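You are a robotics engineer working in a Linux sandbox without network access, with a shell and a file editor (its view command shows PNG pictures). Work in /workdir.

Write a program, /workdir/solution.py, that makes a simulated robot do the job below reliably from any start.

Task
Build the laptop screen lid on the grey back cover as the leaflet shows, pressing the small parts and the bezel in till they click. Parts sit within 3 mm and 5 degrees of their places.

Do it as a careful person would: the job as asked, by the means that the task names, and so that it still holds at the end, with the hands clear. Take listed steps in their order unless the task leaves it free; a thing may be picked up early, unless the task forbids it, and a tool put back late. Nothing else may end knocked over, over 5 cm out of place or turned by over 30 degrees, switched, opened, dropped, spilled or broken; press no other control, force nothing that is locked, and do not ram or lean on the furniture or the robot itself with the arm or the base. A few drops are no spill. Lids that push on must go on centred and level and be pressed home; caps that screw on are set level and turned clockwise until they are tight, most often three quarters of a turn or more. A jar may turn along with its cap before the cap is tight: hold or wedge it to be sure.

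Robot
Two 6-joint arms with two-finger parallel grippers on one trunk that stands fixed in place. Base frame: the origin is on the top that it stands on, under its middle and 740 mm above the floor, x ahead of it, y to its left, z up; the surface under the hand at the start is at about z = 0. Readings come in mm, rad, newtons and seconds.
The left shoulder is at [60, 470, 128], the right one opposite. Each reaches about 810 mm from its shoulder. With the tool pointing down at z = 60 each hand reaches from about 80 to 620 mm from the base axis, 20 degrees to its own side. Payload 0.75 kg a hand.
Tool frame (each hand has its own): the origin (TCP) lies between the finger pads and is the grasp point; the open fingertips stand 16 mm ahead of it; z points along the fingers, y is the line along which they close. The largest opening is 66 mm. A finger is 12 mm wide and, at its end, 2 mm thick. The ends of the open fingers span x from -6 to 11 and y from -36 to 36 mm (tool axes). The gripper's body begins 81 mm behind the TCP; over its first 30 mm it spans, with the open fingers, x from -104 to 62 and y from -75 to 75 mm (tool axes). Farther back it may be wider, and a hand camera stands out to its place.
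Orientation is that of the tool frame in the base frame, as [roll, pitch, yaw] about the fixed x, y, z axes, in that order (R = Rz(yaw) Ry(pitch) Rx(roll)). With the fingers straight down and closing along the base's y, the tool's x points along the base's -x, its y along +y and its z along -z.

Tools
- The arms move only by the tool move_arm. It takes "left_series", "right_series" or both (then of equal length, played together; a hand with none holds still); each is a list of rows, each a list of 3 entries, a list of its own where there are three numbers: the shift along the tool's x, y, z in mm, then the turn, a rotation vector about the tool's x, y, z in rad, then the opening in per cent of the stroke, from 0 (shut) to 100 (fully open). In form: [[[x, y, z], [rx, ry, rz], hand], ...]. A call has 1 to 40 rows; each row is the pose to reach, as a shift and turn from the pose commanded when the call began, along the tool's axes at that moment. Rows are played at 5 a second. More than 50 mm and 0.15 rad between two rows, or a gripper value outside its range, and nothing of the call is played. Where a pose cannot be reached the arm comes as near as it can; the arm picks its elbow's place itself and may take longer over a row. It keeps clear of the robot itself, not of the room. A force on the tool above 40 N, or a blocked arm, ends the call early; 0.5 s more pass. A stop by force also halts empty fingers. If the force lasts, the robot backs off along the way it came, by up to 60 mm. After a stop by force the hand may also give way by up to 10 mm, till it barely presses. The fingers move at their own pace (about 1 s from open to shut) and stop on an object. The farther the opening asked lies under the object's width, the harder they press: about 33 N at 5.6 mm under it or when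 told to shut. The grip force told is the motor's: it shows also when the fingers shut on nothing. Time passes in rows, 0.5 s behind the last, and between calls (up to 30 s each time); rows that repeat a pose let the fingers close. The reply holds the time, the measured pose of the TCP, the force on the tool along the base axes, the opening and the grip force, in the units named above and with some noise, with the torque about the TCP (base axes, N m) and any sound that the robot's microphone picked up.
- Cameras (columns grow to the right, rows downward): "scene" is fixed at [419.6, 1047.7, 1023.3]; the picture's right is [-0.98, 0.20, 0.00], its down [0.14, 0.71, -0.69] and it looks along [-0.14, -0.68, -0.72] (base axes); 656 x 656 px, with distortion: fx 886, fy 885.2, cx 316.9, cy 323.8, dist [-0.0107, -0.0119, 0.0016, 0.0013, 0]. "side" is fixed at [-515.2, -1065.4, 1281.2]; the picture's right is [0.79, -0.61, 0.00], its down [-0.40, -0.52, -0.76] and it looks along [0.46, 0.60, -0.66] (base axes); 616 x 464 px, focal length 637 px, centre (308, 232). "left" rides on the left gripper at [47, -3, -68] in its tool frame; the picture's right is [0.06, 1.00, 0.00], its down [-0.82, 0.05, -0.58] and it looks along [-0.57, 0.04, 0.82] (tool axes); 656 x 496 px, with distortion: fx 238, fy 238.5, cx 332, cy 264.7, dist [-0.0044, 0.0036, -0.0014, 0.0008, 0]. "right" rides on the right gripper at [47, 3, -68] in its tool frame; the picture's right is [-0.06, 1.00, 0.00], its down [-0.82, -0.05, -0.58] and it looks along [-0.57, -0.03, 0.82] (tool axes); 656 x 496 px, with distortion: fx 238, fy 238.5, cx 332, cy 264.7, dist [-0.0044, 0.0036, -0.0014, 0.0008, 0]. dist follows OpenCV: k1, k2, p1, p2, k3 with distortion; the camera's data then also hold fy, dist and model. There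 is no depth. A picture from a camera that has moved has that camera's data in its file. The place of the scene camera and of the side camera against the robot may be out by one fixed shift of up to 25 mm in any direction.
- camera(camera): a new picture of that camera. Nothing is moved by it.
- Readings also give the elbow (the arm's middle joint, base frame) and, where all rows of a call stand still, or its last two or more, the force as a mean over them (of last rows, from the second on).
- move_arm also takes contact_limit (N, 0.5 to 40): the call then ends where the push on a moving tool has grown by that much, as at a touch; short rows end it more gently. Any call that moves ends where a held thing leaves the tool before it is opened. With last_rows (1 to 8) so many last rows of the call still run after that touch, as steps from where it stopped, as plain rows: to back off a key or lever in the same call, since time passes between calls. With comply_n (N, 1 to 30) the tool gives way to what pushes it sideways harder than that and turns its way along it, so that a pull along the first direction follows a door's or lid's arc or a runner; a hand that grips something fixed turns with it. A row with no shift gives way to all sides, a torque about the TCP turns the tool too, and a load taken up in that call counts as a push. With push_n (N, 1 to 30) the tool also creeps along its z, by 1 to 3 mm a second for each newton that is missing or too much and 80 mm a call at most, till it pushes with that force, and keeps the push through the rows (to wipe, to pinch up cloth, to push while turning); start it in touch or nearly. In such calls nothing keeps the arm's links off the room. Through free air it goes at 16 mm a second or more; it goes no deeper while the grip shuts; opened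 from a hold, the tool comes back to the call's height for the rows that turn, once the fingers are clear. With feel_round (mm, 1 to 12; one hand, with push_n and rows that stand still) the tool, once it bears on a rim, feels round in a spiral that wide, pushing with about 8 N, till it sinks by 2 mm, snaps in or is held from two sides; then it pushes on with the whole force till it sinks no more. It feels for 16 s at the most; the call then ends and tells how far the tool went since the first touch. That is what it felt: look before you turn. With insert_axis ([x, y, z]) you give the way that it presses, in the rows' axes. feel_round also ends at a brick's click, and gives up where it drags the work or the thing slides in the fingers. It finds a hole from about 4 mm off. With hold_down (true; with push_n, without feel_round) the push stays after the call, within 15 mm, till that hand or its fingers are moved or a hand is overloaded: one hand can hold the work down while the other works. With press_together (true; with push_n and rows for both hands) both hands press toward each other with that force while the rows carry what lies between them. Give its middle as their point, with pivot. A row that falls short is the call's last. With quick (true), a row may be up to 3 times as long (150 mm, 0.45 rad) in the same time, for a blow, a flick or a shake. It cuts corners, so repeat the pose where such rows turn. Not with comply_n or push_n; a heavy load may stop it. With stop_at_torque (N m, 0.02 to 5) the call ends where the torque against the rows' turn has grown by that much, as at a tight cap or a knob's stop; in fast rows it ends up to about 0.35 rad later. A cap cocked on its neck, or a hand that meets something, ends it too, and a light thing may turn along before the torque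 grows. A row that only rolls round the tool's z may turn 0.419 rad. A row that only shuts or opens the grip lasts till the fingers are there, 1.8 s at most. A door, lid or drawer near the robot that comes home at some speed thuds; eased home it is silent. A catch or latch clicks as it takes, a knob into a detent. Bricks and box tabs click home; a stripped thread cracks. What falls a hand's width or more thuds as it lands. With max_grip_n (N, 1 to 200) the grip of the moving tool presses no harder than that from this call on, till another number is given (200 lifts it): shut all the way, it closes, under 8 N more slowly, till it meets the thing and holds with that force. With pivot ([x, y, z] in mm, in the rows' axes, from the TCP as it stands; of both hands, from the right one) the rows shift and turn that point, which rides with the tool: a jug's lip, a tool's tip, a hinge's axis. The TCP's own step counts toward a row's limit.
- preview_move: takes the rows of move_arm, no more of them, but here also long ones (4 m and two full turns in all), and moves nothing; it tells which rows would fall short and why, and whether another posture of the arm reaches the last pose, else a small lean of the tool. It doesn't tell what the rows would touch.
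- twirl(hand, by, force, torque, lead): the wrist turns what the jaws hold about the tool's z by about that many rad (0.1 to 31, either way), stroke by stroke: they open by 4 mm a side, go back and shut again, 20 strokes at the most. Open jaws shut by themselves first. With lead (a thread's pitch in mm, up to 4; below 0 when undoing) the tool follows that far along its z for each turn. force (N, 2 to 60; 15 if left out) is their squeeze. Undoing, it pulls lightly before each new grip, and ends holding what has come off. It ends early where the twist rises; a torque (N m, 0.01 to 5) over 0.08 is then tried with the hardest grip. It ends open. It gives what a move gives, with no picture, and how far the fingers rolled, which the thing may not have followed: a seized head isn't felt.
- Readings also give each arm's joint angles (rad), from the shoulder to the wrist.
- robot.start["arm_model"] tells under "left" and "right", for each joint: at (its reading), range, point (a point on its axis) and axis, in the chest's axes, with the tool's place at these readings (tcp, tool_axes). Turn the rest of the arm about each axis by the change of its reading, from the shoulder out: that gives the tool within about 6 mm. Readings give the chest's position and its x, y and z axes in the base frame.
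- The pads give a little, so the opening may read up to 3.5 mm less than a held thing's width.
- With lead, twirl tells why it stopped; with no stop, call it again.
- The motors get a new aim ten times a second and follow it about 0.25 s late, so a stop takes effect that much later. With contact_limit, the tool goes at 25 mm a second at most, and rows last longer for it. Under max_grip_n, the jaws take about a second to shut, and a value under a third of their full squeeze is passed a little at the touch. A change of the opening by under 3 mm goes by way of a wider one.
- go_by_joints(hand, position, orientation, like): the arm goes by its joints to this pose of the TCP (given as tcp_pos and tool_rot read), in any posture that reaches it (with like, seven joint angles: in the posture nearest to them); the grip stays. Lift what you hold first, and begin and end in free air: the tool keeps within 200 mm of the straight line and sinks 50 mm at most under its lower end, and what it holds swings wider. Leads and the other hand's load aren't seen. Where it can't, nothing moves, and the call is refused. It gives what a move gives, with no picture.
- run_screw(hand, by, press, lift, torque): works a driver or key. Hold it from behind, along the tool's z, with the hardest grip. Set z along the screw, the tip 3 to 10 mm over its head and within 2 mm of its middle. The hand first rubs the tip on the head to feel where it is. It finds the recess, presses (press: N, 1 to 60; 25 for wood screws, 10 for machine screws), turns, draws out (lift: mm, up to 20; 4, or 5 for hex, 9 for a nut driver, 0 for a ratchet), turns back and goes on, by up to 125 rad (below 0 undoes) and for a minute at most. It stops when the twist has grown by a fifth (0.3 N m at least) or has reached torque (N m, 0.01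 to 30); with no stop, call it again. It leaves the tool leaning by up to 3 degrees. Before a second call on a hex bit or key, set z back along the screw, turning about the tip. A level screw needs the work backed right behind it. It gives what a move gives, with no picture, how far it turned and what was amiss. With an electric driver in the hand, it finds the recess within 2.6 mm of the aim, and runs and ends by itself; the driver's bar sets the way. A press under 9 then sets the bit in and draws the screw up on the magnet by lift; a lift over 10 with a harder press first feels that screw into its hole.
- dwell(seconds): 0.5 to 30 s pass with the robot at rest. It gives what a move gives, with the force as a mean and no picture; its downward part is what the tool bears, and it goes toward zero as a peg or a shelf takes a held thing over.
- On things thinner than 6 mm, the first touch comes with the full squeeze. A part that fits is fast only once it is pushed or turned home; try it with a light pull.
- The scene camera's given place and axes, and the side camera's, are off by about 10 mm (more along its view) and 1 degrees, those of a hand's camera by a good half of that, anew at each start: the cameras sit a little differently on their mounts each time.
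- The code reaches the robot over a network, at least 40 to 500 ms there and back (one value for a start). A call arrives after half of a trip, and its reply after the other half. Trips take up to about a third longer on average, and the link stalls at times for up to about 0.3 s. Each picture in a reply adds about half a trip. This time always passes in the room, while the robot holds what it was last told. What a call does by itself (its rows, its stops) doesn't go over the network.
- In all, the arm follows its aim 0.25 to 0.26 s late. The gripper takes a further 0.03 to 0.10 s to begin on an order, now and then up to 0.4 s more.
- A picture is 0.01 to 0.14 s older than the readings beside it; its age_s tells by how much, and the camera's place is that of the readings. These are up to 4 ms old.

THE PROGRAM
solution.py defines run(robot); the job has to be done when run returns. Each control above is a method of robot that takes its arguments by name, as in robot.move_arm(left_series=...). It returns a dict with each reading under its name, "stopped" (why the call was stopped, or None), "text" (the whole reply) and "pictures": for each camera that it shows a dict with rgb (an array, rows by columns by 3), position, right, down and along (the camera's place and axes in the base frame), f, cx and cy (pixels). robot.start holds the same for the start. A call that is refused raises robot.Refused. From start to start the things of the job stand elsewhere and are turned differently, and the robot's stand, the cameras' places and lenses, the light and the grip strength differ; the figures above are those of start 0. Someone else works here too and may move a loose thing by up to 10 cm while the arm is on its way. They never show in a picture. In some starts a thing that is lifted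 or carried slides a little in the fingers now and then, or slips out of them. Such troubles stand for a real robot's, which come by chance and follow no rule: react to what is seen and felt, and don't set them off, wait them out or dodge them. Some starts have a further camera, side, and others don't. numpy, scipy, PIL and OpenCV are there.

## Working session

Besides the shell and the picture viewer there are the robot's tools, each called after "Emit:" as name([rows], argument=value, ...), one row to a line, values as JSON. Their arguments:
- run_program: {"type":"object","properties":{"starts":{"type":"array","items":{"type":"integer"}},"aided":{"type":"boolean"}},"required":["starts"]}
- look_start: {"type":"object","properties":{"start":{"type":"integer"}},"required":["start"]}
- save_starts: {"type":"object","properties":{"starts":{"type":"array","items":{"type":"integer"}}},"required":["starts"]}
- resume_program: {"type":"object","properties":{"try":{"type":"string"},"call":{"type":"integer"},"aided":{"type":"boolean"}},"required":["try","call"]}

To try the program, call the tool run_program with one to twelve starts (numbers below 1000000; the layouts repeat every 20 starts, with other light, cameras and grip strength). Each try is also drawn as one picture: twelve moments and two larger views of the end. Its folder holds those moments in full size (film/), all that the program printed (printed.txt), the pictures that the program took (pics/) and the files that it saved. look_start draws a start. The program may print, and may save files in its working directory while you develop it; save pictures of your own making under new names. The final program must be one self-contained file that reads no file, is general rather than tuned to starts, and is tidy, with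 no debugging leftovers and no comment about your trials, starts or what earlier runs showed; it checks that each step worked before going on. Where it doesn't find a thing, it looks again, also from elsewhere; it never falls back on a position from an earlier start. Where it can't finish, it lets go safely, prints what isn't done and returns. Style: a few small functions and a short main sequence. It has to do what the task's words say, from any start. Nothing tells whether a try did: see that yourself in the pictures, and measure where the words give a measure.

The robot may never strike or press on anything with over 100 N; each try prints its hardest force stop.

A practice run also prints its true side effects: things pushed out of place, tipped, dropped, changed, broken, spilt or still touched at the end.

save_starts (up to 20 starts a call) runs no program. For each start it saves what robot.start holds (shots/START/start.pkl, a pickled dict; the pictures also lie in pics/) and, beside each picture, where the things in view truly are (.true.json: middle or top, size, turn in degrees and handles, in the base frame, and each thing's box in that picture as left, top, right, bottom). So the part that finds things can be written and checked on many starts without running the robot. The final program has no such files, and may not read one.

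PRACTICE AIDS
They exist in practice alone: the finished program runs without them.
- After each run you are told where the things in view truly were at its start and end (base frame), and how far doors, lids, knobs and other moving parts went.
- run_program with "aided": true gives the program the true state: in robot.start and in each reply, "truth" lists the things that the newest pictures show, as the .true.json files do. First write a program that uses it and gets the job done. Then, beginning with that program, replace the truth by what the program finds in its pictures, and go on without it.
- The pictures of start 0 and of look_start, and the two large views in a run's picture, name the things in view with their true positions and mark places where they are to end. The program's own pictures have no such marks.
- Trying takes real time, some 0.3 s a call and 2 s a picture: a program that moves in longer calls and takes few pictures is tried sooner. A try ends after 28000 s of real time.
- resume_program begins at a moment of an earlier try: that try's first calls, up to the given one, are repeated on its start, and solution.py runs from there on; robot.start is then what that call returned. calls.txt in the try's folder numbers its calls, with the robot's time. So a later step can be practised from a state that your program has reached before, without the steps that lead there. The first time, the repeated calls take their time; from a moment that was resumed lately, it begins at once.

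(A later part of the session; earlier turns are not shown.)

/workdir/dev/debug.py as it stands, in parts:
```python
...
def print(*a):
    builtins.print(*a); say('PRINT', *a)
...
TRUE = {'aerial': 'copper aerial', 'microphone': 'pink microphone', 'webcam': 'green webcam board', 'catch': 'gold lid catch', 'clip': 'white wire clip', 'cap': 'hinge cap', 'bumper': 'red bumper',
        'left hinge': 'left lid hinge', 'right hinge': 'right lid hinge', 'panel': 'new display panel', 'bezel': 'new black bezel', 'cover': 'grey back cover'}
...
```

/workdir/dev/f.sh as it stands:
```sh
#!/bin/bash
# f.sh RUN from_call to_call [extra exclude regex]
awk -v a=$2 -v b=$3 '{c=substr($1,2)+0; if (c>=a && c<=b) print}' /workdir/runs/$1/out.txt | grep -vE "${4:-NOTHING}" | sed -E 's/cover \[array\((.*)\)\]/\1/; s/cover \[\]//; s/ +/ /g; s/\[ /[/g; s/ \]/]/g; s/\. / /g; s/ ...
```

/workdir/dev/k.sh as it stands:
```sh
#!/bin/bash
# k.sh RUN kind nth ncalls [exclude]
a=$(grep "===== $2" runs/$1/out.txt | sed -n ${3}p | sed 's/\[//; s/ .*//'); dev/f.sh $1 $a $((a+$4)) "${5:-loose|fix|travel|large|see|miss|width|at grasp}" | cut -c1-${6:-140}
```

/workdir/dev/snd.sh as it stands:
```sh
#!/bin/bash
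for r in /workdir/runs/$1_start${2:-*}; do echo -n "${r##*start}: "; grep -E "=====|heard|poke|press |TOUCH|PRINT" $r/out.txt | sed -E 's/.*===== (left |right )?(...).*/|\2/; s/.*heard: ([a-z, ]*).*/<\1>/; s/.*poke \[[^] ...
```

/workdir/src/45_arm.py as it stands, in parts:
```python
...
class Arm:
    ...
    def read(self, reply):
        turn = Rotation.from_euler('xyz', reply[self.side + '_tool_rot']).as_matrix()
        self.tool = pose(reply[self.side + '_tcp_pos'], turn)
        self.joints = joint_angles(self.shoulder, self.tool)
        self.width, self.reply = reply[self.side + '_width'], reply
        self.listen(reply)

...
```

Emit:
run_program(starts=[102,104,105,106,107,108,109,111,112,114,115,137], aided=true)

```text
start 102: the program ran to its end; ended at 1019 s after 486 calls; force stops 0; side effects: none; picture: runs/025_start102/film.png
truly, at the start (base frame, mm): new display panel middle [264.0, 301.0, 23.0], turned 108.0 degrees; left lid hinge middle [517.0, 90.0, 5.0], turned 180.0 degrees; hinge cap middle [197.0, -195.0, 4.0], turned 159.0 degrees; copper aerial middle [373.0, 145.0, 3.0], turned -170.0 degrees; white wire clip middle [146.0, 67.0, 3.0], turned -79.0 degrees; right lid hinge middle [518.0, -150.0, 5.0], turned 0.0 degrees; hinge cap middle [398.0, -287.0, 4.0], turned 15.0 degrees; copper aerial middle [327.0, -278.0, 3.0], turned 7.0 degrees; white wire clip middle [116.0, -206.0, 3.0], turned 63.0 degrees; green webcam board middle [83.0, -13.0, 3.0], turned 32.0 degrees; pink microphone middle [61.0, -120.0, 3.0], turned -20.0 degrees; gold lid catch middle [233.0, -242.0, 3.0], turned 40.0 degrees; new black bezel middle [376.0, -417.0, 17.0], turned 1.0 degrees; red bumper middle [222.0, -95.0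, 4.0], turned 87.0 degrees; red bumper middle [393.0, -445.0, 4.0], turned -54.0 degrees; grey back cover middle [363.0, -50.0, 11.0], turned -90.0 degrees
truly, at the end (base frame, mm): new display panel middle [367.0, -50.0, 23.0], turned -90.0 degrees; left lid hinge middle [309.0, 67.0, 14.0], turned -90.0 degrees; hinge cap middle [253.0, -161.0, 16.0], turned 90.0 degrees; copper aerial middle [455.0, 36.0, 12.0], turned 90.0 degrees; white wire clip middle [275.0, 6.0, 12.0], turned -90.0 degrees; right lid hinge middle [309.0, -165.0, 14.0], turned -90.0 degrees; hinge cap middle [253.0, 63.0, 16.0], turned 90.0 degrees; copper aerial middle [455.0, -134.0, 12.0], turned -90.0 degrees; white wire clip middle [275.0, -104.0, 12.0], turned -89.0 degrees; green webcam board middle [455.0, -49.0, 12.0], turned -90.0 degrees; pink microphone middle [455.0, -3.0, 12.0], turned -90.0 degrees; gold lid catch middle [455.0, -95.0, 12.0], turned -90.0 degrees; new black bezel middle [364.0, -49.0, 14.0], turned -90.0 degrees; red bumper middle [454.0, 77.0, 18.0], turned 90.0 degrees; thumb nut middle [388.0, 682.0, 63.0], turned -90.0 degrees; red brace middle [388.0, 750.0, 52.0], turned -90.0 degrees

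start 104: the program ran to its end; ended at 1320 s after 618 calls; force stops 0; side effects: none; picture: runs/025_start104/film.png
truly, at the start (base frame, mm): new display panel middle [290.0, 145.0, 25.0], turned -21.0 degrees; left lid hinge middle [468.0, 101.0, 5.0], turned -180.0 degrees; hinge cap middle [164.0, -45.0, 4.0], turned 70.0 degrees; copper aerial middle [390.0, 225.0, 3.0], turned -54.0 degrees; white wire clip middle [109.0, -111.0, 3.0], turned 18.0 degrees; right lid hinge middle [468.0, -100.0, 5.0], turned 0.0 degrees; hinge cap middle [103.0, 58.0, 4.0], turned -81.0 degrees; copper aerial middle [238.0, -237.0, 3.0], turned 16.0 degrees; white wire clip middle [462.0, -329.0, 3.0], turned -81.0 degrees; green webcam board middle [89.0, 198.0, 3.0], turned -107.0 degrees; pink microphone middle [156.0, -237.0, 3.0], turned -96.0 degrees; gold lid catch middle [361.0, -345.0, 3.0], turned 25.0 degrees; new black bezel middle [328.0, -365.0, 17.0], turned 0.0 degrees; red bumper middle [487.0, 235.0, 4.0], turned 23.0 degrees; red bumper middle [320.0, -247.0, 4.0], turned 121.0 degrees; grey back cover middle [313.0, 0.0, 11.0], turned -90.0 degrees
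truly, at the end (base frame, mm): new display panel middle [317.0, 0.0, 23.0], turned -90.0 degrees; left lid hinge middle [258.0, 116.0, 14.0], turned -90.0 degrees; hinge cap middle [202.0, 111.0, 16.0], turned -90.0 degrees; copper aerial middle [404.0, 85.0, 12.0], turned -90.0 degrees; white wire clip middle [225.0, -55.0, 12.0], turned -89.0 degrees; right lid hinge middle [259.0, -116.0, 14.0], turned -89.0 degrees; hinge cap middle [203.0, -113.0, 16.0], turned -90.0 degrees; copper aerial middle [405.0, -85.0, 12.0], turned -91.0 degrees; white wire clip middle [224.0, 55.0, 12.0], turned -90.0 degrees; green webcam board middle [405.0, 0.0, 12.0], turned 90.0 degrees; pink microphone middle [404.0, 46.0, 12.0], turned 90.0 degrees; gold lid catch middle [405.0, -46.0, 12.0], turned -90.0 degrees; new black bezel middle [313.0, 0.0, 14.0], turned -90.0 degrees; red bumper middle [403.0, 126.0, 18.0], turned -90.0 degrees; red bumper middle [404.0, -126.0, 18.0], turned 90.0 degrees; thumb nut middle [338.0, 732.0, 63.0], turned -90.0 degrees

start 105: the program ran to its end; ended at 929 s after 508 calls; force stops 0; side effects: none; picture: runs/025_start105/film.png
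truly, at the start (base frame, mm): new display panel middle [360.0, 388.0, 22.0], turned 171.0 degrees; left lid hinge middle [468.0, 51.0, 5.0], turned -180.0 degrees; hinge cap middle [134.0, 17.0, 4.0], turned 146.0 degrees; copper aerial middle [192.0, 222.0, 3.0], turned -72.0 degrees; white wire clip middle [170.0, -171.0, 3.0], turned 33.0 degrees; right lid hinge middle [523.0, -368.0, 5.0], turned -97.0 degrees; hinge cap middle [233.0, -249.0, 4.0], turned 41.0 degrees; copper aerial middle [182.0, -270.0, 3.0], turned 77.0 degrees; white wire clip middle [351.0, -264.0, 3.0], turned 142.0 degrees; green webcam board middle [263.0, 179.0, 3.0], turned -43.0 degrees; pink microphone middle [335.0, -365.0, 3.0], turned -87.0 degrees; gold lid catch middle [460.0, -194.0, 3.0], turned 77.0 degrees; new black bezel middle [328.0, -415.0, 17.0], turned 0.0 degrees; red bumper middle [86.0, -17.0, 4.0], turned -33.0 degrees; red bumper middle [419.0, -274.0, 4.0], turned 73.0 degrees; grey back cover middle [313.0, -50.0, 11.0], turned -90.0 degrees
truly, at the end (base frame, mm): new display panel middle [317.0, -50.0, 23.0], turned -90.0 degrees; left lid hinge middle [258.0, 66.0, 14.0], turned -90.0 degrees; hinge cap middle [202.0, 62.0, 16.0], turned 90.0 degrees; copper aerial middle [404.0, 35.0, 12.0], turned 90.0 degrees; white wire clip middle [225.0, -105.0, 12.0], turned -90.0 degrees; right lid hinge middle [259.0, -166.0, 14.0], turned -90.0 degrees; hinge cap middle [203.0, -162.0, 16.0], turned -89.0 degrees; copper aerial middle [405.0, -135.0, 12.0], turned -90.0 degrees; green webcam board middle [405.0, -50.0, 12.0], turned 90.0 degrees; new black bezel middle [313.0, -50.0, 14.0], turned -90.0 degrees; red bumper middle [403.0, 76.0, 18.0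], turned 90.0 degrees; red bumper middle [404.0, -176.0, 18.0], turned -90.0 degrees; thumb nut middle [338.0, 682.0, 63.0], turned -90.0 degrees; red brace middle [338.0, 750.0, 52.0], turned -90.0 degrees; drive caddy middle [338.0, 750.0, 43.0], turned -90.0 degrees; blue air duct middle [361.0, 750.0, 27.0], turned -90.0 degrees

start 106: the program ran to its end; ended at 1163 s after 551 calls; force stops 0; side effects: none; picture: runs/025_start106/film.png
truly, at the start (base frame, mm): new display panel middle [297.0, 242.0, 25.0], turned 61.0 degrees; left lid hinge middle [518.0, 100.0, 5.0], turned -180.0 degrees; hinge cap middle [193.0, 109.0, 4.0], turned 47.0 degrees; copper aerial middle [518.0, -8.0, 3.0], turned -10.0 degrees; white wire clip middle [159.0, 57.0, 3.0], turned -57.0 degrees; right lid hinge middle [518.0, -100.0, 5.0], turned 0.0 degrees; hinge cap middle [247.0, -212.0, 4.0], turned -117.0 degrees; copper aerial middle [344.0, -362.0, 3.0], turned 83.0 degrees; white wire clip middle [171.0, -49.0, 3.0], turned 1.0 degrees; green webcam board middle [514.0, 247.0, 3.0], turned -148.0 degrees; pink microphone middle [403.0, -325.0, 3.0], turned -92.0 degrees; gold lid catch middle [437.0, -219.0, 3.0], turned 103.0 degrees; new black bezel middle [378.0, -365.0, 17.0], turned 0.0 degrees; red bumper middle [126.0, -17.0, 4.0], turned -151.0 degrees; red bumper middle [374.0, -239.0, 4.0], turned -170.0 degrees; grey back cover middle [363.0, 0.0, 11.0], turned -90.0 degrees
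truly, at the end (base frame, mm): new display panel middle [367.0, 1.0, 23.0], turned -90.0 degrees; left lid hinge middle [309.0, 116.0, 14.0], turned -90.0 degrees; hinge cap middle [253.0, 113.0, 16.0], turned -90.0 degrees; copper aerial middle [455.0, 85.0, 12.0], turned -90.0 degrees; white wire clip middle [274.0, -54.0, 12.0], turned -90.0 degrees; right lid hinge middle [309.0, -115.0, 14.0], turned -90.0 degrees; hinge cap middle [253.0, -111.0, 16.0], turned 90.0 degrees; copper aerial middle [455.0, -85.0, 12.0], turned 89.0 degrees; white wire clip middle [275.0, 56.0, 12.0], turned 90.0 degrees; green webcam board middle [455.0, 0.0, 12.0], turned 89.0 degrees; pink microphone middle [455.0, 46.0, 12.0], turned -90.0 degrees; gold lid catch middle [455.0, -46.0, 12.0], turned -90.0 degrees; new black bezel middle [363.0, 1.0, 14.0], turned -90.0 degrees; red bumper middle [454.0, 126.0, 18.0], turned 90.0 degrees; red bumper middle [453.0, -126.0, 18.0], turned 90.0 degrees; thumb nut middle [388.0, 732.0, 63.0], turned -90.0 degrees

start 107: the program ran to its end; ended at 1071 s after 544 calls; force stops 0; side effects: none; picture: runs/025_start107/film.png
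truly, at the start (base frame, mm): new display panel middle [319.0, -16.0, 25.0], turned -19.0 degrees; left lid hinge middle [518.0, 51.0, 5.0], turned -180.0 degrees; hinge cap middle [432.0, 149.0, 4.0], turned 154.0 degrees; copper aerial middle [382.0, 161.0, 3.0], turned 157.0 degrees; white wire clip middle [544.0, 233.0, 3.0], turned 124.0 degrees; right lid hinge middle [518.0, -150.0, 5.0], turned 0.0 degrees; hinge cap middle [251.0, -279.0, 4.0], turned -150.0 degrees; copper aerial middle [340.0, -255.0, 3.0], turned -74.0 degrees; white wire clip middle [332.0, -356.0, 3.0], turned 18.0 degrees; green webcam board middle [239.0, 148.0, 3.0], turned -14.0 degrees; pink microphone middle [334.0, -471.0, 3.0], turned 24.0 degrees; gold lid catch middle [407.0, -279.0, 3.0], turned -148.0 degrees; new black bezel middle [378.0, -415.0, 17.0], turned 0.0 degrees; red bumper middle [390.0, -400.0, 4.0], turned -38.0 degrees; grey back cover middle [363.0, -50.0, 11.0], turned -90.0 degrees; screen lid leaflet middle [649.0, -50.0, 133.0], turned -90.0 degrees
truly, at the end (base frame, mm): new display panel middle [366.0, -49.0, 23.0], turned -90.0 degrees; left lid hinge middle [308.0, 65.0, 14.0], turned -90.0 degrees; hinge cap middle [252.0, 61.0, 16.0], turned 90.0 degrees; copper aerial middle [454.0, 36.0, 12.0], turned -89.0 degrees; white wire clip middle [275.0, -106.0, 12.0], turned 90.0 degrees; right lid hinge middle [310.0, -166.0, 14.0], turned -89.0 degrees; hinge cap middle [253.0, -163.0, 16.0], turned 90.0 degrees; copper aerial middle [455.0, -134.0, 12.0], turned -90.0 degrees; pink microphone middle [454.0, -3.0, 12.0], turned 91.0 degrees; gold lid catch middle [455.0, -95.0, 12.0], turned 90.0 degrees; new black bezel middle [363.0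, -50.0, 14.0], turned -89.0 degrees; red bumper middle [454.0, -175.0, 18.0], turned -90.0 degrees; red bumper middle [452.0, 77.0, 18.0], turned -89.0 degrees; thumb nut middle [388.0, 682.0, 63.0], turned -90.0 degrees; red brace middle [388.0, 750.0, 52.0], turned -90.0 degrees; drive caddy middle [388.0, 750.0, 43.0], turned -90.0 degrees
the left arm was stopped: stopped in row 8 (left hand): the held thing left the tool; the commanded pose is now the measured one

start 108: the program ran to its end; ended at 1041 s after 510 calls; force stops 0; side effects: none; picture: runs/025_start108/film.png
truly, at the start (base frame, mm): new display panel middle [403.0, 396.0, 20.0], turned -85.0 degrees; left lid hinge middle [518.0, 101.0, 5.0], turned -180.0 degrees; hinge cap middle [428.0, 211.0, 4.0], turned -112.0 degrees; copper aerial middle [176.0, 267.0, 3.0], turned 13.0 degrees; white wire clip middle [147.0, 35.0, 3.0], turned -123.0 degrees; right lid hinge middle [518.0, -100.0, 5.0], turned 0.0 degrees; hinge cap middle [345.0, -335.0, 4.0], turned -149.0 degrees; copper aerial middle [119.0, -175.0, 3.0], turned 160.0 degrees; white wire clip middle [341.0, -246.0, 3.0], turned -93.0 degrees; green webcam board middle [212.0, 47.0, 3.0], turned 95.0 degrees; pink microphone middle [396.0, -256.0, 3.0], turned 174.0 degrees; gold lid catch middle [424.0, -201.0, 3.0], turned 154.0 degrees; new black bezel middle [377.0, -381.0, 14.0], turned -2.0 degrees; red bumper middle [276.0, 211.0, 4.0], turned -148.0 degrees; red bumper middle [305.0, -187.0, 4.0], turned 164.0 degrees; grey back cover middle [363.0, 0.0, 11.0], turned -90.0 degrees
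truly, at the end (base frame, mm): new display panel middle [366.0, 0.0, 23.0], turned -89.0 degrees; left lid hinge middle [308.0, 115.0, 14.0], turned -90.0 degrees; hinge cap middle [252.0, 111.0, 16.0], turned 90.0 degrees; copper aerial middle [454.0, 86.0, 12.0], turned 91.0 degrees; right lid hinge middle [310.0, -116.0, 14.0], turned -88.0 degrees; hinge cap middle [254.0, -113.0, 16.0], turned 91.0 degrees; copper aerial middle [455.0, -84.0, 12.0], turned -90.0 degrees; green webcam board middle [454.0, 1.0, 12.0], turned 90.0 degrees; new black bezel middle [363.0, 0.0, 14.0], turned -89.0 degrees; red bumper middle [451.0, 127.0, 18.0], turned 91.0 degrees; red bumper middle [455.0, -125.0, 18.0], turned 91.0 degrees; thumb nut middle [388.0, 732.0, 63.0], turned -90.0 degrees; red brace middle [388.0, 800.0, 52.0], turned -90.0 degrees; drive caddy middle [388.0, 800.0, 43.0], turned -90.0 degrees; blue air duct middle [410.0, 800.0, 27.0], turned -90.0 degrees; open computer case middle [388.0, 800.0, 32.0], turned -90.0 degrees
the aerial is not where it was seen

start 109: the program ran to its end; ended at 1325 s after 715 calls; force stops 0; side effects: none; picture: runs/025_start109/film.png
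truly, at the start (base frame, mm): new display panel middle [235.0, 320.0, 21.0], turned -5.0 degrees; left lid hinge middle [518.0, 100.0, 5.0], turned -180.0 degrees; hinge cap middle [188.0, -125.0, 4.0], turned -58.0 degrees; copper aerial middle [491.0, 257.0, 3.0], turned -73.0 degrees; white wire clip middle [408.0, 277.0, 3.0], turned 135.0 degrees; right lid hinge middle [281.0, -189.0, 5.0], turned -90.0 degrees; hinge cap middle [204.0, 31.0, 4.0], turned 168.0 degrees; copper aerial middle [518.0, -322.0, 3.0], turned 67.0 degrees; white wire clip middle [515.0, -236.0, 3.0], turned 88.0 degrees; green webcam board middle [192.0, 136.0, 3.0], turned 17.0 degrees; pink microphone middle [155.0, -169.0, 3.0], turned 89.0 degrees; gold lid catch middle [423.0, -192.0, 3.0], turned -79.0 degrees; new black bezel middle [342.0, -389.0, 14.0], turned 1.0 degrees; red bumper middle [200.0, -56.0, 4.0], turned 165.0 degrees; grey back cover middle [363.0, 0.0, 11.0], turned -90.0 degrees; screen lid leaflet middle [649.0, 0.0, 133.0], turned -90.0 degrees
truly, at the end (base frame, mm): new display panel middle [366.0, 0.0, 23.0], turned -90.0 degrees; left lid hinge middle [309.0, 116.0, 14.0], turned -90.0 degrees; hinge cap middle [251.0, -111.0, 16.0], turned -91.0 degrees; copper aerial middle [454.0, 85.0, 12.0], turned -90.0 degrees; right lid hinge middle [307.0, -115.0, 14.0], turned -91.0 degrees; hinge cap middle [253.0, 113.0, 16.0], turned 89.0 degrees; copper aerial middle [453.0, -85.0, 12.0], turned 90.0 degrees; white wire clip middle [273.0, -54.0, 12.0], turned -91.0 degrees; green webcam board middle [454.0, 0.0, 12.0], turned -90.0 degrees; pink microphone middle [454.0, 46.0, 12.0], turned -91.0 degrees; gold lid catch middle [454.0, -46.0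, 12.0], turned 90.0 degrees; new black bezel middle [363.0, 0.0, 14.0], turned -90.0 degrees; red bumper middle [454.0, 126.0, 18.0], turned 90.0 degrees; red bumper middle [452.0, -126.0, 18.0], turned 90.0 degrees; thumb nut middle [388.0, 732.0, 63.0], turned -90.0 degrees; red brace middle [388.0, 800.0, 52.0], turned -90.0 degrees
the panel could not be lined up
the bezel stands proud of its seat
the left arm was stopped: stopped in row 1 (left hand): the held thing left the tool; the commanded pose is now the measured one

start 111: the program ran to its end; ended at 1271 s after 539 calls; force stops 0; side effects: none; picture: runs/025_start111/film.png
truly, at the start (base frame, mm): new display panel middle [330.0, 192.0, 26.0], turned -43.0 degrees; left lid hinge middle [468.0, 151.0, 5.0], turned -180.0 degrees; hinge cap middle [93.0, 39.0, 4.0], turned -150.0 degrees; copper aerial middle [315.0, 337.0, 3.0], turned -50.0 degrees; right lid hinge middle [468.0, -50.0, 5.0], turned 0.0 degrees; hinge cap middle [303.0, -155.0, 4.0], turned -122.0 degrees; copper aerial middle [441.0, -215.0, 3.0], turned -119.0 degrees; white wire clip middle [264.0, -179.0, 3.0], turned -46.0 degrees; green webcam board middle [80.0, 183.0, 3.0], turned -20.0 degrees; pink microphone middle [412.0, -158.0, 3.0], turned 12.0 degrees; gold lid catch middle [117.0, -213.0, 3.0], turned -79.0 degrees; new black bezel middle [328.0, -315.0, 17.0], turned 0.0 degrees; red bumper middle [147.0, -50.0, 4.0], turned 107.0 degrees; red bumper middle [202.0, -194.0, 4.0], turned 80.0 degrees; grey back cover middle [313.0, 50.0, 11.0], turned -90.0 degrees; screen lid leaflet middle [601.0, 34.0, 133.0], turned -90.0 degrees
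truly, at the end (base frame, mm): new display panel middle [317.0, 50.0, 23.0], turned -90.0 degrees; left lid hinge middle [259.0, 166.0, 14.0], turned -91.0 degrees; hinge cap middle [203.0, 163.0, 16.0], turned 89.0 degrees; copper aerial middle [405.0, 135.0, 12.0], turned -90.0 degrees; right lid hinge middle [259.0, -65.0, 14.0], turned -90.0 degrees; hinge cap middle [203.0, -61.0, 16.0], turned 90.0 degrees; green webcam board middle [405.0, 50.0, 12.0], turned -90.0 degrees; gold lid catch middle [404.0, 4.0, 12.0], turned 90.0 degrees; new black bezel middle [313.0, 51.0, 14.0], turned -90.0 degrees; red bumper middle [404.0, 176.0, 18.0], turned 90.0 degrees; red bumper middle [403.0, -76.0, 18.0], turned -91.0 degrees; thumb nut middle [338.0, 782.0, 63.0], turned -90.0 degrees; red brace middle [338.0, 850.0, 52.0], turned -90.0 degrees; drive caddy middle [338.0, 850.0, 43.0], turned -90.0 degrees; blue air duct middle [360.0, 850.0, 27.0], turned -90.0 degrees; open computer case middle [338.0, 850.0, 32.0], turned -90.0 degrees

start 112: the program ran to its end; ended at 1443 s after 633 calls; force stops 0; side effects: none; picture: runs/025_start112/film.png
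truly, at the start (base frame, mm): new display panel middle [321.0, 421.0, 24.0], turned 140.0 degrees; left lid hinge middle [141.0, 69.0, 5.0], turned -152.0 degrees; hinge cap middle [393.0, 225.0, 4.0], turned -178.0 degrees; copper aerial middle [295.0, 210.0, 3.0], turned 111.0 degrees; right lid hinge middle [518.0, -100.0, 5.0], turned 0.0 degrees; hinge cap middle [404.0, -288.0, 4.0], turned 80.0 degrees; copper aerial middle [147.0, -87.0, 3.0], turned -112.0 degrees; white wire clip middle [193.0, -69.0, 3.0], turned -25.0 degrees; green webcam board middle [533.0, 273.0, 3.0], turned -100.0 degrees; pink microphone middle [355.0, -296.0, 3.0], turned -18.0 degrees; gold lid catch middle [315.0, -231.0, 3.0], turned 161.0 degrees; new black bezel middle [378.0, -365.0, 17.0], turned 0.0 degrees; red bumper middle [245.0, 178.0, 4.0], turned -149.0 degrees; red bumper middle [346.0, -219.0, 4.0], turned 40.0 degrees; grey back cover middle [363.0, 0.0, 11.0], turned -90.0 degrees; screen lid leaflet middle [649.0, 0.0, 133.0], turned -90.0 degrees
truly, at the end (base frame, mm): new display panel middle [366.0, 0.0, 23.0], turned -90.0 degrees; left lid hinge middle [309.0, 115.0, 14.0], turned -90.0 degrees; hinge cap middle [253.0, 112.0, 16.0], turned 90.0 degrees; copper aerial middle [455.0, 85.0, 12.0], turned 90.0 degrees; right lid hinge middle [309.0, -116.0, 14.0], turned -90.0 degrees; hinge cap middle [253.0, -112.0, 16.0], turned -90.0 degrees; copper aerial middle [455.0, -85.0, 12.0], turned 89.0 degrees; white wire clip middle [274.0, 55.0, 12.0], turned 90.0 degrees; green webcam board middle [455.0, 0.0, 12.0], turned -90.0 degrees; new black bezel middle [364.0, 0.0, 14.0], turned -90.0 degrees; red bumper middle [453.0, 126.0, 18.0],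 turned 90.0 degrees; red bumper middle [454.0, -126.0, 18.0], turned -90.0 degrees; red brace middle [388.0, 800.0, 52.0], turned -90.0 degrees; drive caddy middle [388.0, 800.0, 43.0], turned -90.0 degrees; blue air duct middle [410.0, 800.0, 27.0], turned -90.0 degrees; open computer case middle [388.0, 800.0, 32.0], turned -90.0 degrees
the clip is not where it was seen

start 114: the program ran to its end; ended at 664 s after 304 calls; force stops 0; side effects: none; picture: runs/025_start114/film.png
truly, at the start (base frame, mm): new display panel middle [364.0, -11.0, 27.0], turned 46.0 degrees; left lid hinge middle [518.0, 1.0, 5.0], turned -180.0 degrees; hinge cap middle [183.0, 148.0, 4.0], turned -40.0 degrees; copper aerial middle [417.0, 309.0, 3.0], turned 74.0 degrees; white wire clip middle [210.0, 44.0, 3.0], turned -75.0 degrees; right lid hinge middle [518.0, -200.0, 5.0], turned 0.0 degrees; hinge cap middle [184.0, -109.0, 4.0], turned -81.0 degrees; copper aerial middle [181.0, -221.0, 3.0], turned -104.0 degrees; white wire clip middle [449.0, -312.0, 3.0], turned -107.0 degrees; green webcam board middle [141.0, 48.0, 3.0], turned 59.0 degrees; pink microphone middle [213.0, -269.0, 3.0], turned 35.0 degrees; gold lid catch middle [380.0, -317.0, 3.0], turned -86.0 degrees; new black bezel middle [378.0, -465.0, 17.0], turned 0.0 degrees; red bumper middle [364.0, 237.0, 4.0], turned 117.0 degrees; red bumper middle [553.0, -371.0, 4.0], turned -143.0 degrees; grey back cover middle [363.0, -100.0, 11.0], turned -90.0 degrees
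truly, at the end (base frame, mm): new display panel middle [367.0, 515.0, 11.0], turned 0.0 degrees; left lid hinge middle [312.0, 13.0, 15.0], turned -91.0 degrees; hinge cap middle [183.0, 148.0, 4.0], turned -40.0 degrees; copper aerial middle [457.0, -20.0, 16.0], turned -91.0 degrees; white wire clip middle [210.0, 44.0, 3.0], turned -75.0 degrees; right lid hinge middle [309.0, -218.0, 17.0], turned -90.0 degrees; hinge cap middle [184.0, -109.0, 4.0], turned -81.0 degrees; copper aerial middle [455.0, -190.0, 17.0], turned 89.0 degrees; white wire clip middle [449.0, -312.0, 3.0], turned -107.0 degrees; green webcam board middle [456.0, -105.0, 16.0], turned -91.0 degrees; pink microphone middle [457.0, -59.0, 16.0], turned 89.0 degrees; gold lid catch middle [380.0, -317.0, 3.0], turned -86.0 degrees; new black bezel middle [378.0, -465.0, 17.0], turned 0.0 degrees; red bumper middle [364.0, 237.0, 4.0], turned 117.0 degrees; red bumper middle [553.0, -371.0, 4.0], turned -143.0 degrees; grey back cover middle [365.0, -104.0, 14.0], turned -91.0 degrees
the microphone is not where it was seen
the webcam stands proud of its seat
the lid does not show as it should
the right arm was stopped: stopped in row 6 (right hand): the held thing left the tool; the commanded pose is now the measured one
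the right arm refused a move: 121.21212121212122 is not a number from 0 to 100
the right arm refused a move: 121.21212121212122 is not a number from 0 to 100
the right arm refused a move: 121.21212121212122 is not a number from 0 to 100
the right arm refused a move: 121.21212121212122 is not a number from 0 to 100
the right arm refused a move: 121.21212121212122 is not a number from 0 to 100
the right arm refused a move: 121.21212121212122 is not a number from 0 to 100
the right arm refused a move: 121.21212121212122 is not a number from 0 to 100
the right arm refused a move: 121.21212121212122 is not a number from 0 to 100
the right arm refused a move: 121.21212121212122 is not a number from 0 to 100
the right arm refused a move: 121.21212121212122 is not a number from 0 to 100
the right arm refused a move: 121.21212121212122 is not a number from 0 to 100
the right arm refused a move: 121.21212121212122 is not a number from 0 to 100
the right arm refused a move: 121.21212121212122 is not a number from 0 to 100
the right arm refused a move: 121.21212121212122 is not a number from 0 to 100
the right arm refused a move: 121.21212121212122 is not a number from 0 to 100
the right arm refused a move: 121.21212121212122 is not a number from 0 to 100
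the webcam could not be fitted
the right arm refused a move: 121.21212121212122 is not a number from 0 to 100
not fitted: webcam, catch, clip, clip, panel, bezel, cap, cap, bumper, bumper

start 115: the program ran to its end; ended at 1302 s after 619 calls; force stops 0; side effects: none; picture: runs/025_start115/film.png
truly, at the start (base frame, mm): new display panel middle [247.0, 241.0, 23.0], turned -125.0 degrees; left lid hinge middle [518.0, 1.0, 5.0], turned -180.0 degrees; hinge cap middle [278.0, 122.0, 4.0], turned -90.0 degrees; copper aerial middle [417.0, 152.0, 3.0], turned 85.0 degrees; white wire clip middle [483.0, 100.0, 3.0], turned 42.0 degrees; right lid hinge middle [581.0, -386.0, 5.0], turned 87.0 degrees; hinge cap middle [133.0, -115.0, 4.0], turned 161.0 degrees; copper aerial middle [489.0, -466.0, 3.0], turned 63.0 degrees; white wire clip middle [385.0, -291.0, 3.0], turned 12.0 degrees; green webcam board middle [122.0, 167.0, 3.0], turned -104.0 degrees; pink microphone middle [373.0, -541.0, 3.0], turned -68.0 degrees; gold lid catch middle [109.0, -214.0, 3.0], turned 101.0 degrees; new black bezel middle [378.0, -478.0, 14.0], turned -1.0 degrees; red bumper middle [343.0, -420.0, 4.0], turned -59.0 degrees; grey back cover middle [363.0, -100.0, 11.0], turned -90.0 degrees; screen lid leaflet middle [649.0, -100.0, 133.0], turned -90.0 degrees
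truly, at the end (base frame, mm): new display panel middle [367.0, -100.0, 23.0], turned -90.0 degrees; left lid hinge middle [308.0, 15.0, 14.0], turned -90.0 degrees; hinge cap middle [253.0, -213.0, 16.0], turned -89.0 degrees; copper aerial middle [454.0, -15.0, 12.0], turned -89.0 degrees; white wire clip middle [274.0, -46.0, 12.0], turned -90.0 degrees; right lid hinge middle [309.0, -216.0, 14.0], turned -90.0 degrees; hinge cap middle [252.0, 11.0, 16.0], turned 90.0 degrees; copper aerial middle [455.0, -185.0, 12.0], turned -91.0 degrees; white wire clip middle [275.0, -156.0, 12.0], turned -90.0 degrees; green webcam board middle [455.0, -100.0, 12.0], turned -90.0 degrees; pink microphone middle [454.0, -54.0, 12.0], turned 90.0 degrees; new black bezel middle [363.0, -100.0, 14.0], turned -89.0 degrees; red bumper middle [452.0, 27.0, 18.0], turned 91.0 degrees; thumb nut middle [388.0, 632.0, 63.0], turned -90.0 degrees; red brace middle [388.0, 700.0, 52.0], turned -90.0 degrees; drive caddy middle [388.0, 700.0, 43.0], turned -90.0 degrees
the bumper is not where it was seen

start 137: the program ran to its end; ended at 1256 s after 595 calls; force stops 0; side effects: none; picture: runs/025_start137/film.png
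truly, at the start (base frame, mm): new display panel middle [321.0, 230.0, 26.0], turned -156.0 degrees; left lid hinge middle [468.0, 151.0, 5.0], turned -180.0 degrees; hinge cap middle [277.0, 472.0, 4.0], turned -49.0 degrees; copper aerial middle [118.0, -16.0, 3.0], turned 132.0 degrees; white wire clip middle [132.0, 37.0, 3.0], turned 114.0 degrees; right lid hinge middle [544.0, -263.0, 5.0], turned -102.0 degrees; hinge cap middle [312.0, -405.0, 4.0], turned -1.0 degrees; copper aerial middle [302.0, -158.0, 3.0], turned -10.0 degrees; white wire clip middle [459.0, -114.0, 3.0], turned -145.0 degrees; green webcam board middle [361.0, 321.0, 3.0], turned -82.0 degrees; pink microphone middle [81.0, -72.0, 3.0], turned 148.0 degrees; gold lid catch middle [166.0, 11.0, 3.0], turned -148.0 degrees; new black bezel middle [328.0, -315.0, 17.0], turned 0.0 degrees; red bumper middle [137.0, 107.0, 4.0], turned 35.0 degrees; red bumper middle [163.0, -32.0, 4.0], turned 3.0 degrees; grey back cover middle [313.0, 50.0, 11.0], turned -90.0 degrees
truly, at the end (base frame, mm): new display panel middle [317.0, 50.0, 23.0], turned -90.0 degrees; left lid hinge middle [259.0, 166.0, 14.0], turned -90.0 degrees; hinge cap middle [203.0, 162.0, 16.0], turned -90.0 degrees; copper aerial middle [405.0, 135.0, 12.0], turned 90.0 degrees; white wire clip middle [224.0, 105.0, 12.0], turned 90.0 degrees; right lid hinge middle [259.0, -66.0, 14.0], turned -90.0 degrees; hinge cap middle [203.0, -62.0, 16.0], turned -90.0 degrees; new black bezel middle [314.0, 50.0, 14.0], turned -90.0 degrees; red bumper middle [404.0, 176.0, 18.0], turned -90.0 degrees; red bumper middle [403.0, -76.0, 18.0], turned -90.0 degrees; thumb nut middle [338.0, 782.0, 63.0], turned -90.0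 degrees; red brace middle [338.0, 850.0, 52.0], turned -90.0 degrees; drive caddy middle [338.0, 850.0, 43.0], turned -90.0 degrees; blue air duct middle [360.0, 850.0, 27.0], turned -90.0 degrees; open computer case middle [338.0, 850.0, 32.0], turned -90.0 degrees
```

```bash
cd /workdir; dev/snd.sh 025 | grep .; dev/k.sh 024_start114 webcam 1 90 2>/dev/null | head -0; dev/k.sh 025_start114 webcam 1 60 "loose|travel|large|at grasp|refused" 170 | head -70
```

```text
102: |hin<S>p0|hin<S>p0|aerp0p2<S>k0|aerp0p2<S>k0|mic<S>p0<P>k0<S>k3|webp0p2<S>k0|cat<S>p0|clip0p2<S>k0|clip0<S>p2|panp0p3|bezp0p3k3<S>k7|cap<S>p0|capp0<S>p2|bum<S>p0|bump0p3<S>k0
104: |hinp0p2<S>p0|hin<S>p0|aerp0p2<S>k0|aerp0p2<S>k0|micp0p2<S>k0|webp0p2<S>k0|catp0p2<S>k0|clip0<S>p2|clip0p2p0p2p0<S>p2|panp0p3|bezp0p3k3<S>k7|capp0<S>p2|cap<S>p0|bump0p3<S>k0|bump0p3<S>k0
105: |hin<S>p0|hinp0p2<S>p0|aerp0p2k0<S>k3|aer<S>p0|micp0p2<S>k0|web<S>p0<P><S>k0|catp0p2<S>k0|clip0p2k0<S>k3|cli<S>p0|panp0p3|bezp0p3k3<S>k7|capp0<S>p2|cap<S>p0|bump0p3<S>k0|bump0p3<S>
106: |hinp0p2<S>p0|hinp0<S>p1.5|aerp0p0p2<S>k0|aerp0p2<S>k0|micp0p2<S>k0|webp0p2<S>k0|catp0p2<S><P><S>k0|clip0<S>p2|clip0p2<S>k0|panp0p3|bezp0p3k3<S>k7|capp0<S>p2|capp0<S>p2|bump0p3<S>k0|bump0p3k0<S>k3
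107: |hinp0p2!<S>p0|hin<S>p0|aerp0p2k0<S>k3|aerp0p2<S>k0|micp0p2k0<S>k3|webp0p2<S>k0|cat<S>p0|clip0<S>p2|cli<S>p0|panp0p3|bezp0p3k3<S>k7|capp0<S>p2|capp0p0<S>p2|bump0p3<S>k0|bump0p3k0<S>k3
108: |hin<S>p0|hin<S>p0|aerp0p2<S>k0|aer!p0<S>p2|micp0p2k0<S>k3|webp0p2<S>|catp0p2k0<S>k3|clip0<S>p2|cli<S>p0|panp0p3|bezp0p3k3<S>k7|capp0<S>p2|capp0<S>p2|bump0<S>p3|bump0p3<S>k0
109: |hinp0<S>p1.5|hin<S>p0|aerp0p2<S>k0|aerp0<S>p2|micp0p2<S>k0|webp0p2k0<S>k3|catp0p2<S>k0|cli<S>p0|clip0<S>p2|pan!p0p2p0p3|bezp0p3Kk3k7!!p0p3k3<S>k7|capp0<S>p2|capp0<S, P>p2p4k0k2k4k7k0k2k4k7k0k2k4k7|bump0p3<S><P><S>k0|bump0p3k0<S>k3
111: |hinp0p2<S>p0|hin<S>p0|aerp0p2<S>|aerp0p2p0p2<S>k0|micp0p2<S>k0|webp0<S>p2|catp0p2<S>k0|cli<S>p0|cli<S>p0|panp0p3|bezp0p3k3<S>k7|capp0<S>p2|cap<P>p0p0<S, S>p2|bump0p3<S>k0|bump0p3<S>k0
112: |hin<S>p0|hin<S>p0|aerp0p0p2<S>k0|aerp0<S>p2<P><S>k0|micp0p2p0p2<S>k0|webp0p0p2k0<S>k3|catp0p2<S>k0|cli<S>p0|cli!p0p2p0p0<S>p2|panp0p3|bezp0p3k3<S>k7|capp0<S>p2|capp0<S>p2|bum<S>p0<P><S>|bump0p3<S>k0
114: |hinp0p2p0<S>p1.5|hin<S>p0|aerp0p2<S>k0|aerp0p2<S>k0|mic!p0p2<S>k0|web<S>p0<P><S>K!!!!!!!!!!!!!!!!!!!!!!
115: |hinp0<S>p1.5|hin<S>p0|aerp0p2<S>k0|aerp0p2Kk0k3k6<S>k10|micp0p2p0p2<S>k0|webp0p2p0p2<S>k0|catp0p2<S>k0|clip0<S>p2|clip0<S>p2|panp0p3|bezp0p3k3<S>k7|capp0p2p4<S>p0|capp0p2p0<S>p2|bum!p0p3k0<S>k3|bump0p3<S>k0
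137: |hinp0p2<S>p0|hinp0p2p0<S>p1.5|aerp0p2<S><P>k0<S>k3|aerp0p2<S>k0|micp0p2k0<S>k3|webp0<S>p2<P><S>k0|catp0p2<S>k0|clip0<S>p2|cli<S>p0|panp0p3|bezp0p0p3k3<S>k7|capp0<S>p2|capp0<S>p2|bump0p3<S>k0|bump0p3<S>k0
[226] TRUE microphone [92 46 9 0 0 179] tilt 0 [9.0, 16.0] est-true [-0.6 0.1 0.7] [1., 0]
[226] ===== webcam
[226] == move webcam right 0.0 grasp [0 0 2.6 0 0 -90] from [148.2 45.9 -0 -0 0 149.4] to [462.2 -101.1 9 0 0 0.2]
[228] fix right 228 0.62/186 [-1.2 0.1 -0.8 -0.7 0.2 -0.1]
[228] see webcam 228 0.66/98 [0 0 -0 -0 0 -0.1] [-223.3 148.6 -0.3 0.1 0 148.5]
[231] fix right 231 0.57/129 [-1.5 -0.7 -0.6 0.3 -0.4 0.2]
[231] see webcam 231 0.60/109 [0.1 0.7 -0 -0.1 0 0] [-223.2 149.3 -0.3 0.2 0 148.5]
[233] width 7.8
[235] fix right 235 0.59/271 [-0.7 -0.5 -0.5 -0.2 -0.3 0.2]
[235] see webcam 235 0.84/106 [-0.1 -0.4 -0 -0 0 0] [-222.3 150.7 27.2 0.1 -0.1 148.6]
[235] TRUE webcam [-221 149 28 0 0 149] tilt 0 [28.0, 34.0] est-true [-1.3 1.7 -0.8] 
[237] fix right 237 0.64/332 [-0.7 0.8 1.2 0.2 -0.4 0]
[237] see webcam 237 0.65/82 [-0 -0 -0 0 0 0] [92.1 0.5 35.7 0.4 -0.2 -0.2]
[237] TRUE webcam [93 0 34 0 0 0] tilt 1 [34.0, 41.0] est-true [-0.9 0.5 1.7] [1., 0]
[240] fix right 240 0.58/290 [0 0.5 -0.7 -0.4 0.1 -0.1]
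[240] miss [-0.8 -1.7 -6 -0.2 0.1 -0]
[240] TRUE webcam [93 0 15 0 0 0] tilt 1 [15.0, 23.0] est-true [-0.8 1.7 1.5] [1., 0]
[244] fix right 244 0.59/288 [-0.1 -0.1 0.3 0 0 0.1]
[244] miss [-0.6 -0.3 -6.2 0.1 0.1 0.1]
[244] TRUE webcam [92 -1 15 0 0 0] tilt 1 [15.0, 23.0] est-true [-0 1.3 1.7] [1., 0]
[245] TEXT heard: snap
[245] press 0 [-0.5 0.5 1.3 -0.4 0.4 0] [-3.4, -2.5, 2.0] 7.8
[245] TOUCH webcam [-0.5 0.5 1.3 -0.4 0.4 0]
[246] TEXT heard: pop
[250] fix right 250 0.70/451 [-0.2 -0.1 0.2 0.2 -0.1 -0.1]
[250] see webcam 250 0.43/81 [0.8 0.6 0.3 -0.1 -0.8 -1.5] [91.4 0 9.7 0 0 0]
[250] SITS webcam 0.41 [0 0 0.7 0 0 0]
[250] TRUE webcam [92 -1 9 0 0 0] tilt 0 [9.0, 15.0] est-true [-0.6 1 0.7] [1., 0]
[252] fix right 252 0.62/295 [-0.4 0.7 1.1 -0 -0.3 0.1]
[254] TEXT heard: snap
[254] poke [91.4 -0 15] 0 [-0 0.2 3.3 -0.2 -0.8 -0] [-1.2, -0.7, 6.0]
[255] poke [91.4 -0 15] 3 [-0.3 -0.1 3.4 -0.3 -0.7 -0] [-1.9, -0.8, 8.6]
[256] poke [91.4 -0 15] 6 [-0.3 -0.1 3.3 -0.3 -0.7 -0] [0.2, 0.1, 13.7]
[257] poke [91.4 -0 15] 10 [-0.4 0 3.2 -0.4 -0.6 -0] [-0.5, -0.1, 23.3]
[259] TRUE webcam [92 0 9 0 0 0] tilt 0 [9.0, 16.0] est-true [-0.6 0 0.7] [1., 0]
[259] PRINT the webcam stands proud of its seat
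[259] == move webcam right 2.4 grasp [0 0 2.6 0 0 90] from [462.2 -101.1 12.2 0 0 0.2] to [462.2 -101.1 9 0 0 0.2]
[261] fix right 261 0.76/441 [-0.4 -1.4 0.4 0.2 -0.3 0]
[261] see webcam 261 0.42/61 [-0.3 -2.1 -0.1 -0.7 -0 -0.1] [91.1 -2.1 12.1 -0.7 -0 -0.1]
[264] fix right 264 0.64/288 [0.3 -0.2 -0.2 0.2 0.1 0]
[264] see webcam 264 0.46/83 [0.1 -0.4 -0.4 -1.1 -0 0.1] [91.2 -2.5 11.7 -1.8 -0.1 0]
[267] width 7.8
[269] fix right 269 0.26/140 [3 -0.1 -5.7 0.8 1.2 0.5]
[269] see webcam 269 0.53/59 [-0.2 -0.2 0 -0 -0 -0.4] [90.3 -2.7 36.2 -2.1 -0.1 -0.3]
[269] TRUE webcam [91 0 33 0 0 0] tilt 7 [33.0, 41.0] est-true [-0.4 -2.5 3.2] [1., -1]
[271] fix right 271 0.26/135 [3.5 -1.5 -3.1 1.2 0.3 0.6]
[271] fix right 271 0.34/165 [2.6 0.8 -8.8 1.7 1.5 0.2]
[271] PRINT the lid does not show as it should
[272] TEXT stopped in row 6 (right hand): the held thing left the tool; the commanded pose is now the measured one
[272] PRINT the right arm was stopped: stopped in row 6 (right hand): the held thing left the tool; the commanded pose is now the measured one
[275] fix right 275 0.54/604 [-0.5 4.1 -3.6 0.6 0.5 0.9]
[277] fix right 277 0.59/931 [-0.8 4.7 -3.4 0.5 0.6 0.9]
[279] fix right 279 0.59/660 [-1.7 4.2 -3 0 0.1 0.7]
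[281] fix right 281 0.58/637 [3 -0.8 -1.7 0.5 1 0.8]
[281] see bezel 281 0.63/281 [0.4 0.2 -0.5 0.4 -0 -0] [14.7 -364.3 12 -0.2 -0.6 90.1]
[283] fix right 283 0.58/631 [2.4 -0.5 -2.6 0.6 0.9 0.8]
[283] see bezel 283 0.85/11 [0.5 -0 0 0 -0 0] [15.2 -364.3 12 -0.2 -0.6 90.1]
[285] fix right 285 0.59/514 [0.7 0.5 -0.5 -0.2 0.6 0.5]
[285] see bezel 285 0.68/304 [-0.6 1.3 0.8 -0.5 0.2 -0.1] [14.6 -363 12.8 0.1 -0.1 90]
```

```bash
cd /workdir && cat > dev/bal.py <<'E'
import glob,re,sys,numpy as np,collections
H=collections.defaultdict(list)
for f in sorted(sum([glob.glob(f'runs/{b}_*/out.txt') for b in sys.argv[1:]],[])):
    for ph in open(f).read().split('===== ')[1:]:
        kind=ph.split('\n')[0];s=re.findall('snap|pop',' '.join(re.findall('heard: (.*)',ph)))
        if s.count('snap')-s.count('pop')!=(kind!='panel'): print(f.split('/')[1],kind,''.join(x[0].upper() for x in s))
        for m in re.finditer(r'poke \[(.*?)\] ([\d.]+) \[(.*?)\].*\n(?:.*TEXT.*\n)*.*TRUE (.*?) \[(.*?)\] tilt (\d+)',ph):
            T=np.array(m[5].split(),float);H[kind].append((float(m[3].split()[2]),T[2],int(m[6]),f.split('/')[1]))
for k,L in H.items():
    z0={'cap':12,'bumper':14}.get(k,9)
    good=[h for h,z,t,_ in L if z<=z0+1 and t<3]
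    print(k,len(good),'mean %.1f sd %.1f max %.1f'%(np.mean(good),np.std(good),max(good)),'| bad',[(h,z-z0,t,r[1:3]+'_'+r[9:]) for h,z,t,r in L if not(z<=z0+1 and t<3)])
E
python3 dev/bal.py 018 019 022 024 025 | sed 's/np.float64//g'
```

```text
018_start15 right hinge 
019_start63 cap SPPS
022_start91 cap SP
022_start97 clip 
024_start93 bezel PS
024_start93 cap PS
025_start109 cap SP
aerial 101 mean 1.8 sd 0.5 max 3.0 | bad [(1.1, (0.0), 3, '25_115')]
microphone 53 mean 1.8 sd 0.6 max 3.0 | bad [(1.9, (0.0), 9, '24_117'), (2.1, (0.0), 10, '24_117'), (1.8, (0.0), 9, '24_117'), (1.8, (0.0), 10, '24_117')]
webcam 45 mean 2.1 sd 0.5 max 3.2 | bad []
catch 43 mean 1.7 sd 0.5 max 2.9 | bad []
bezel 95 mean -0.1 sd 1.4 max 4.2 | bad [(2.0, (2.0), 1, '18_1'), (2.2, (2.0), 1, '18_16'), (3.3, (2.0), 1, '18_16'), (2.2, (2.0), 1, '18_16'), (-1.0, (2.0), 1, '18_16'), (0.9, (2.0), 1, '18_16'), (2.9, (2.0), 1, '18_16'), (0.7, (2.0), 1, '18_16'), (-0.3, (2.0), 1, '18_16'), (-2.4, (2.0), 0, '18_5'), (1.3, (2.0), 1, '22_88'), (1.0, (2.0), 0, '22_88'), (0.5, (2.0), 0, '22_88'), (1.2, (2.0), 0, '22_88')]
bumper 88 mean 1.2 sd 0.6 max 2.7 | bad [(4.1, (4.0), 90, '18_4'), (4.1, (4.0), 90, '18_4'), (2.5, (1.0), 90, '18_4'), (-0.2, (1.0), 90, '18_4'), (4.2, (2.0), 10, '19_68'), (4.1, (0.0), 17, '19_68'), (3.1, (0.0), 17, '19_68'), (3.3, (1.0), 17, '19_68'), (0.8, (2.0), 0, '22_88'), (0.9, (2.0), 1, '22_88')]
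clip 23 mean 0.4 sd 0.4 max 1.0 | bad []
cap 11 mean -0.3 sd 0.5 max 0.3 | bad [(7.0, (5.0), 5, '19_63'), (6.2, (5.0), 5, '19_63'), (6.5, (5.0), 5, '19_63')]
left hinge 1 mean 2.9 sd 0.0 max 2.9 | bad []
```

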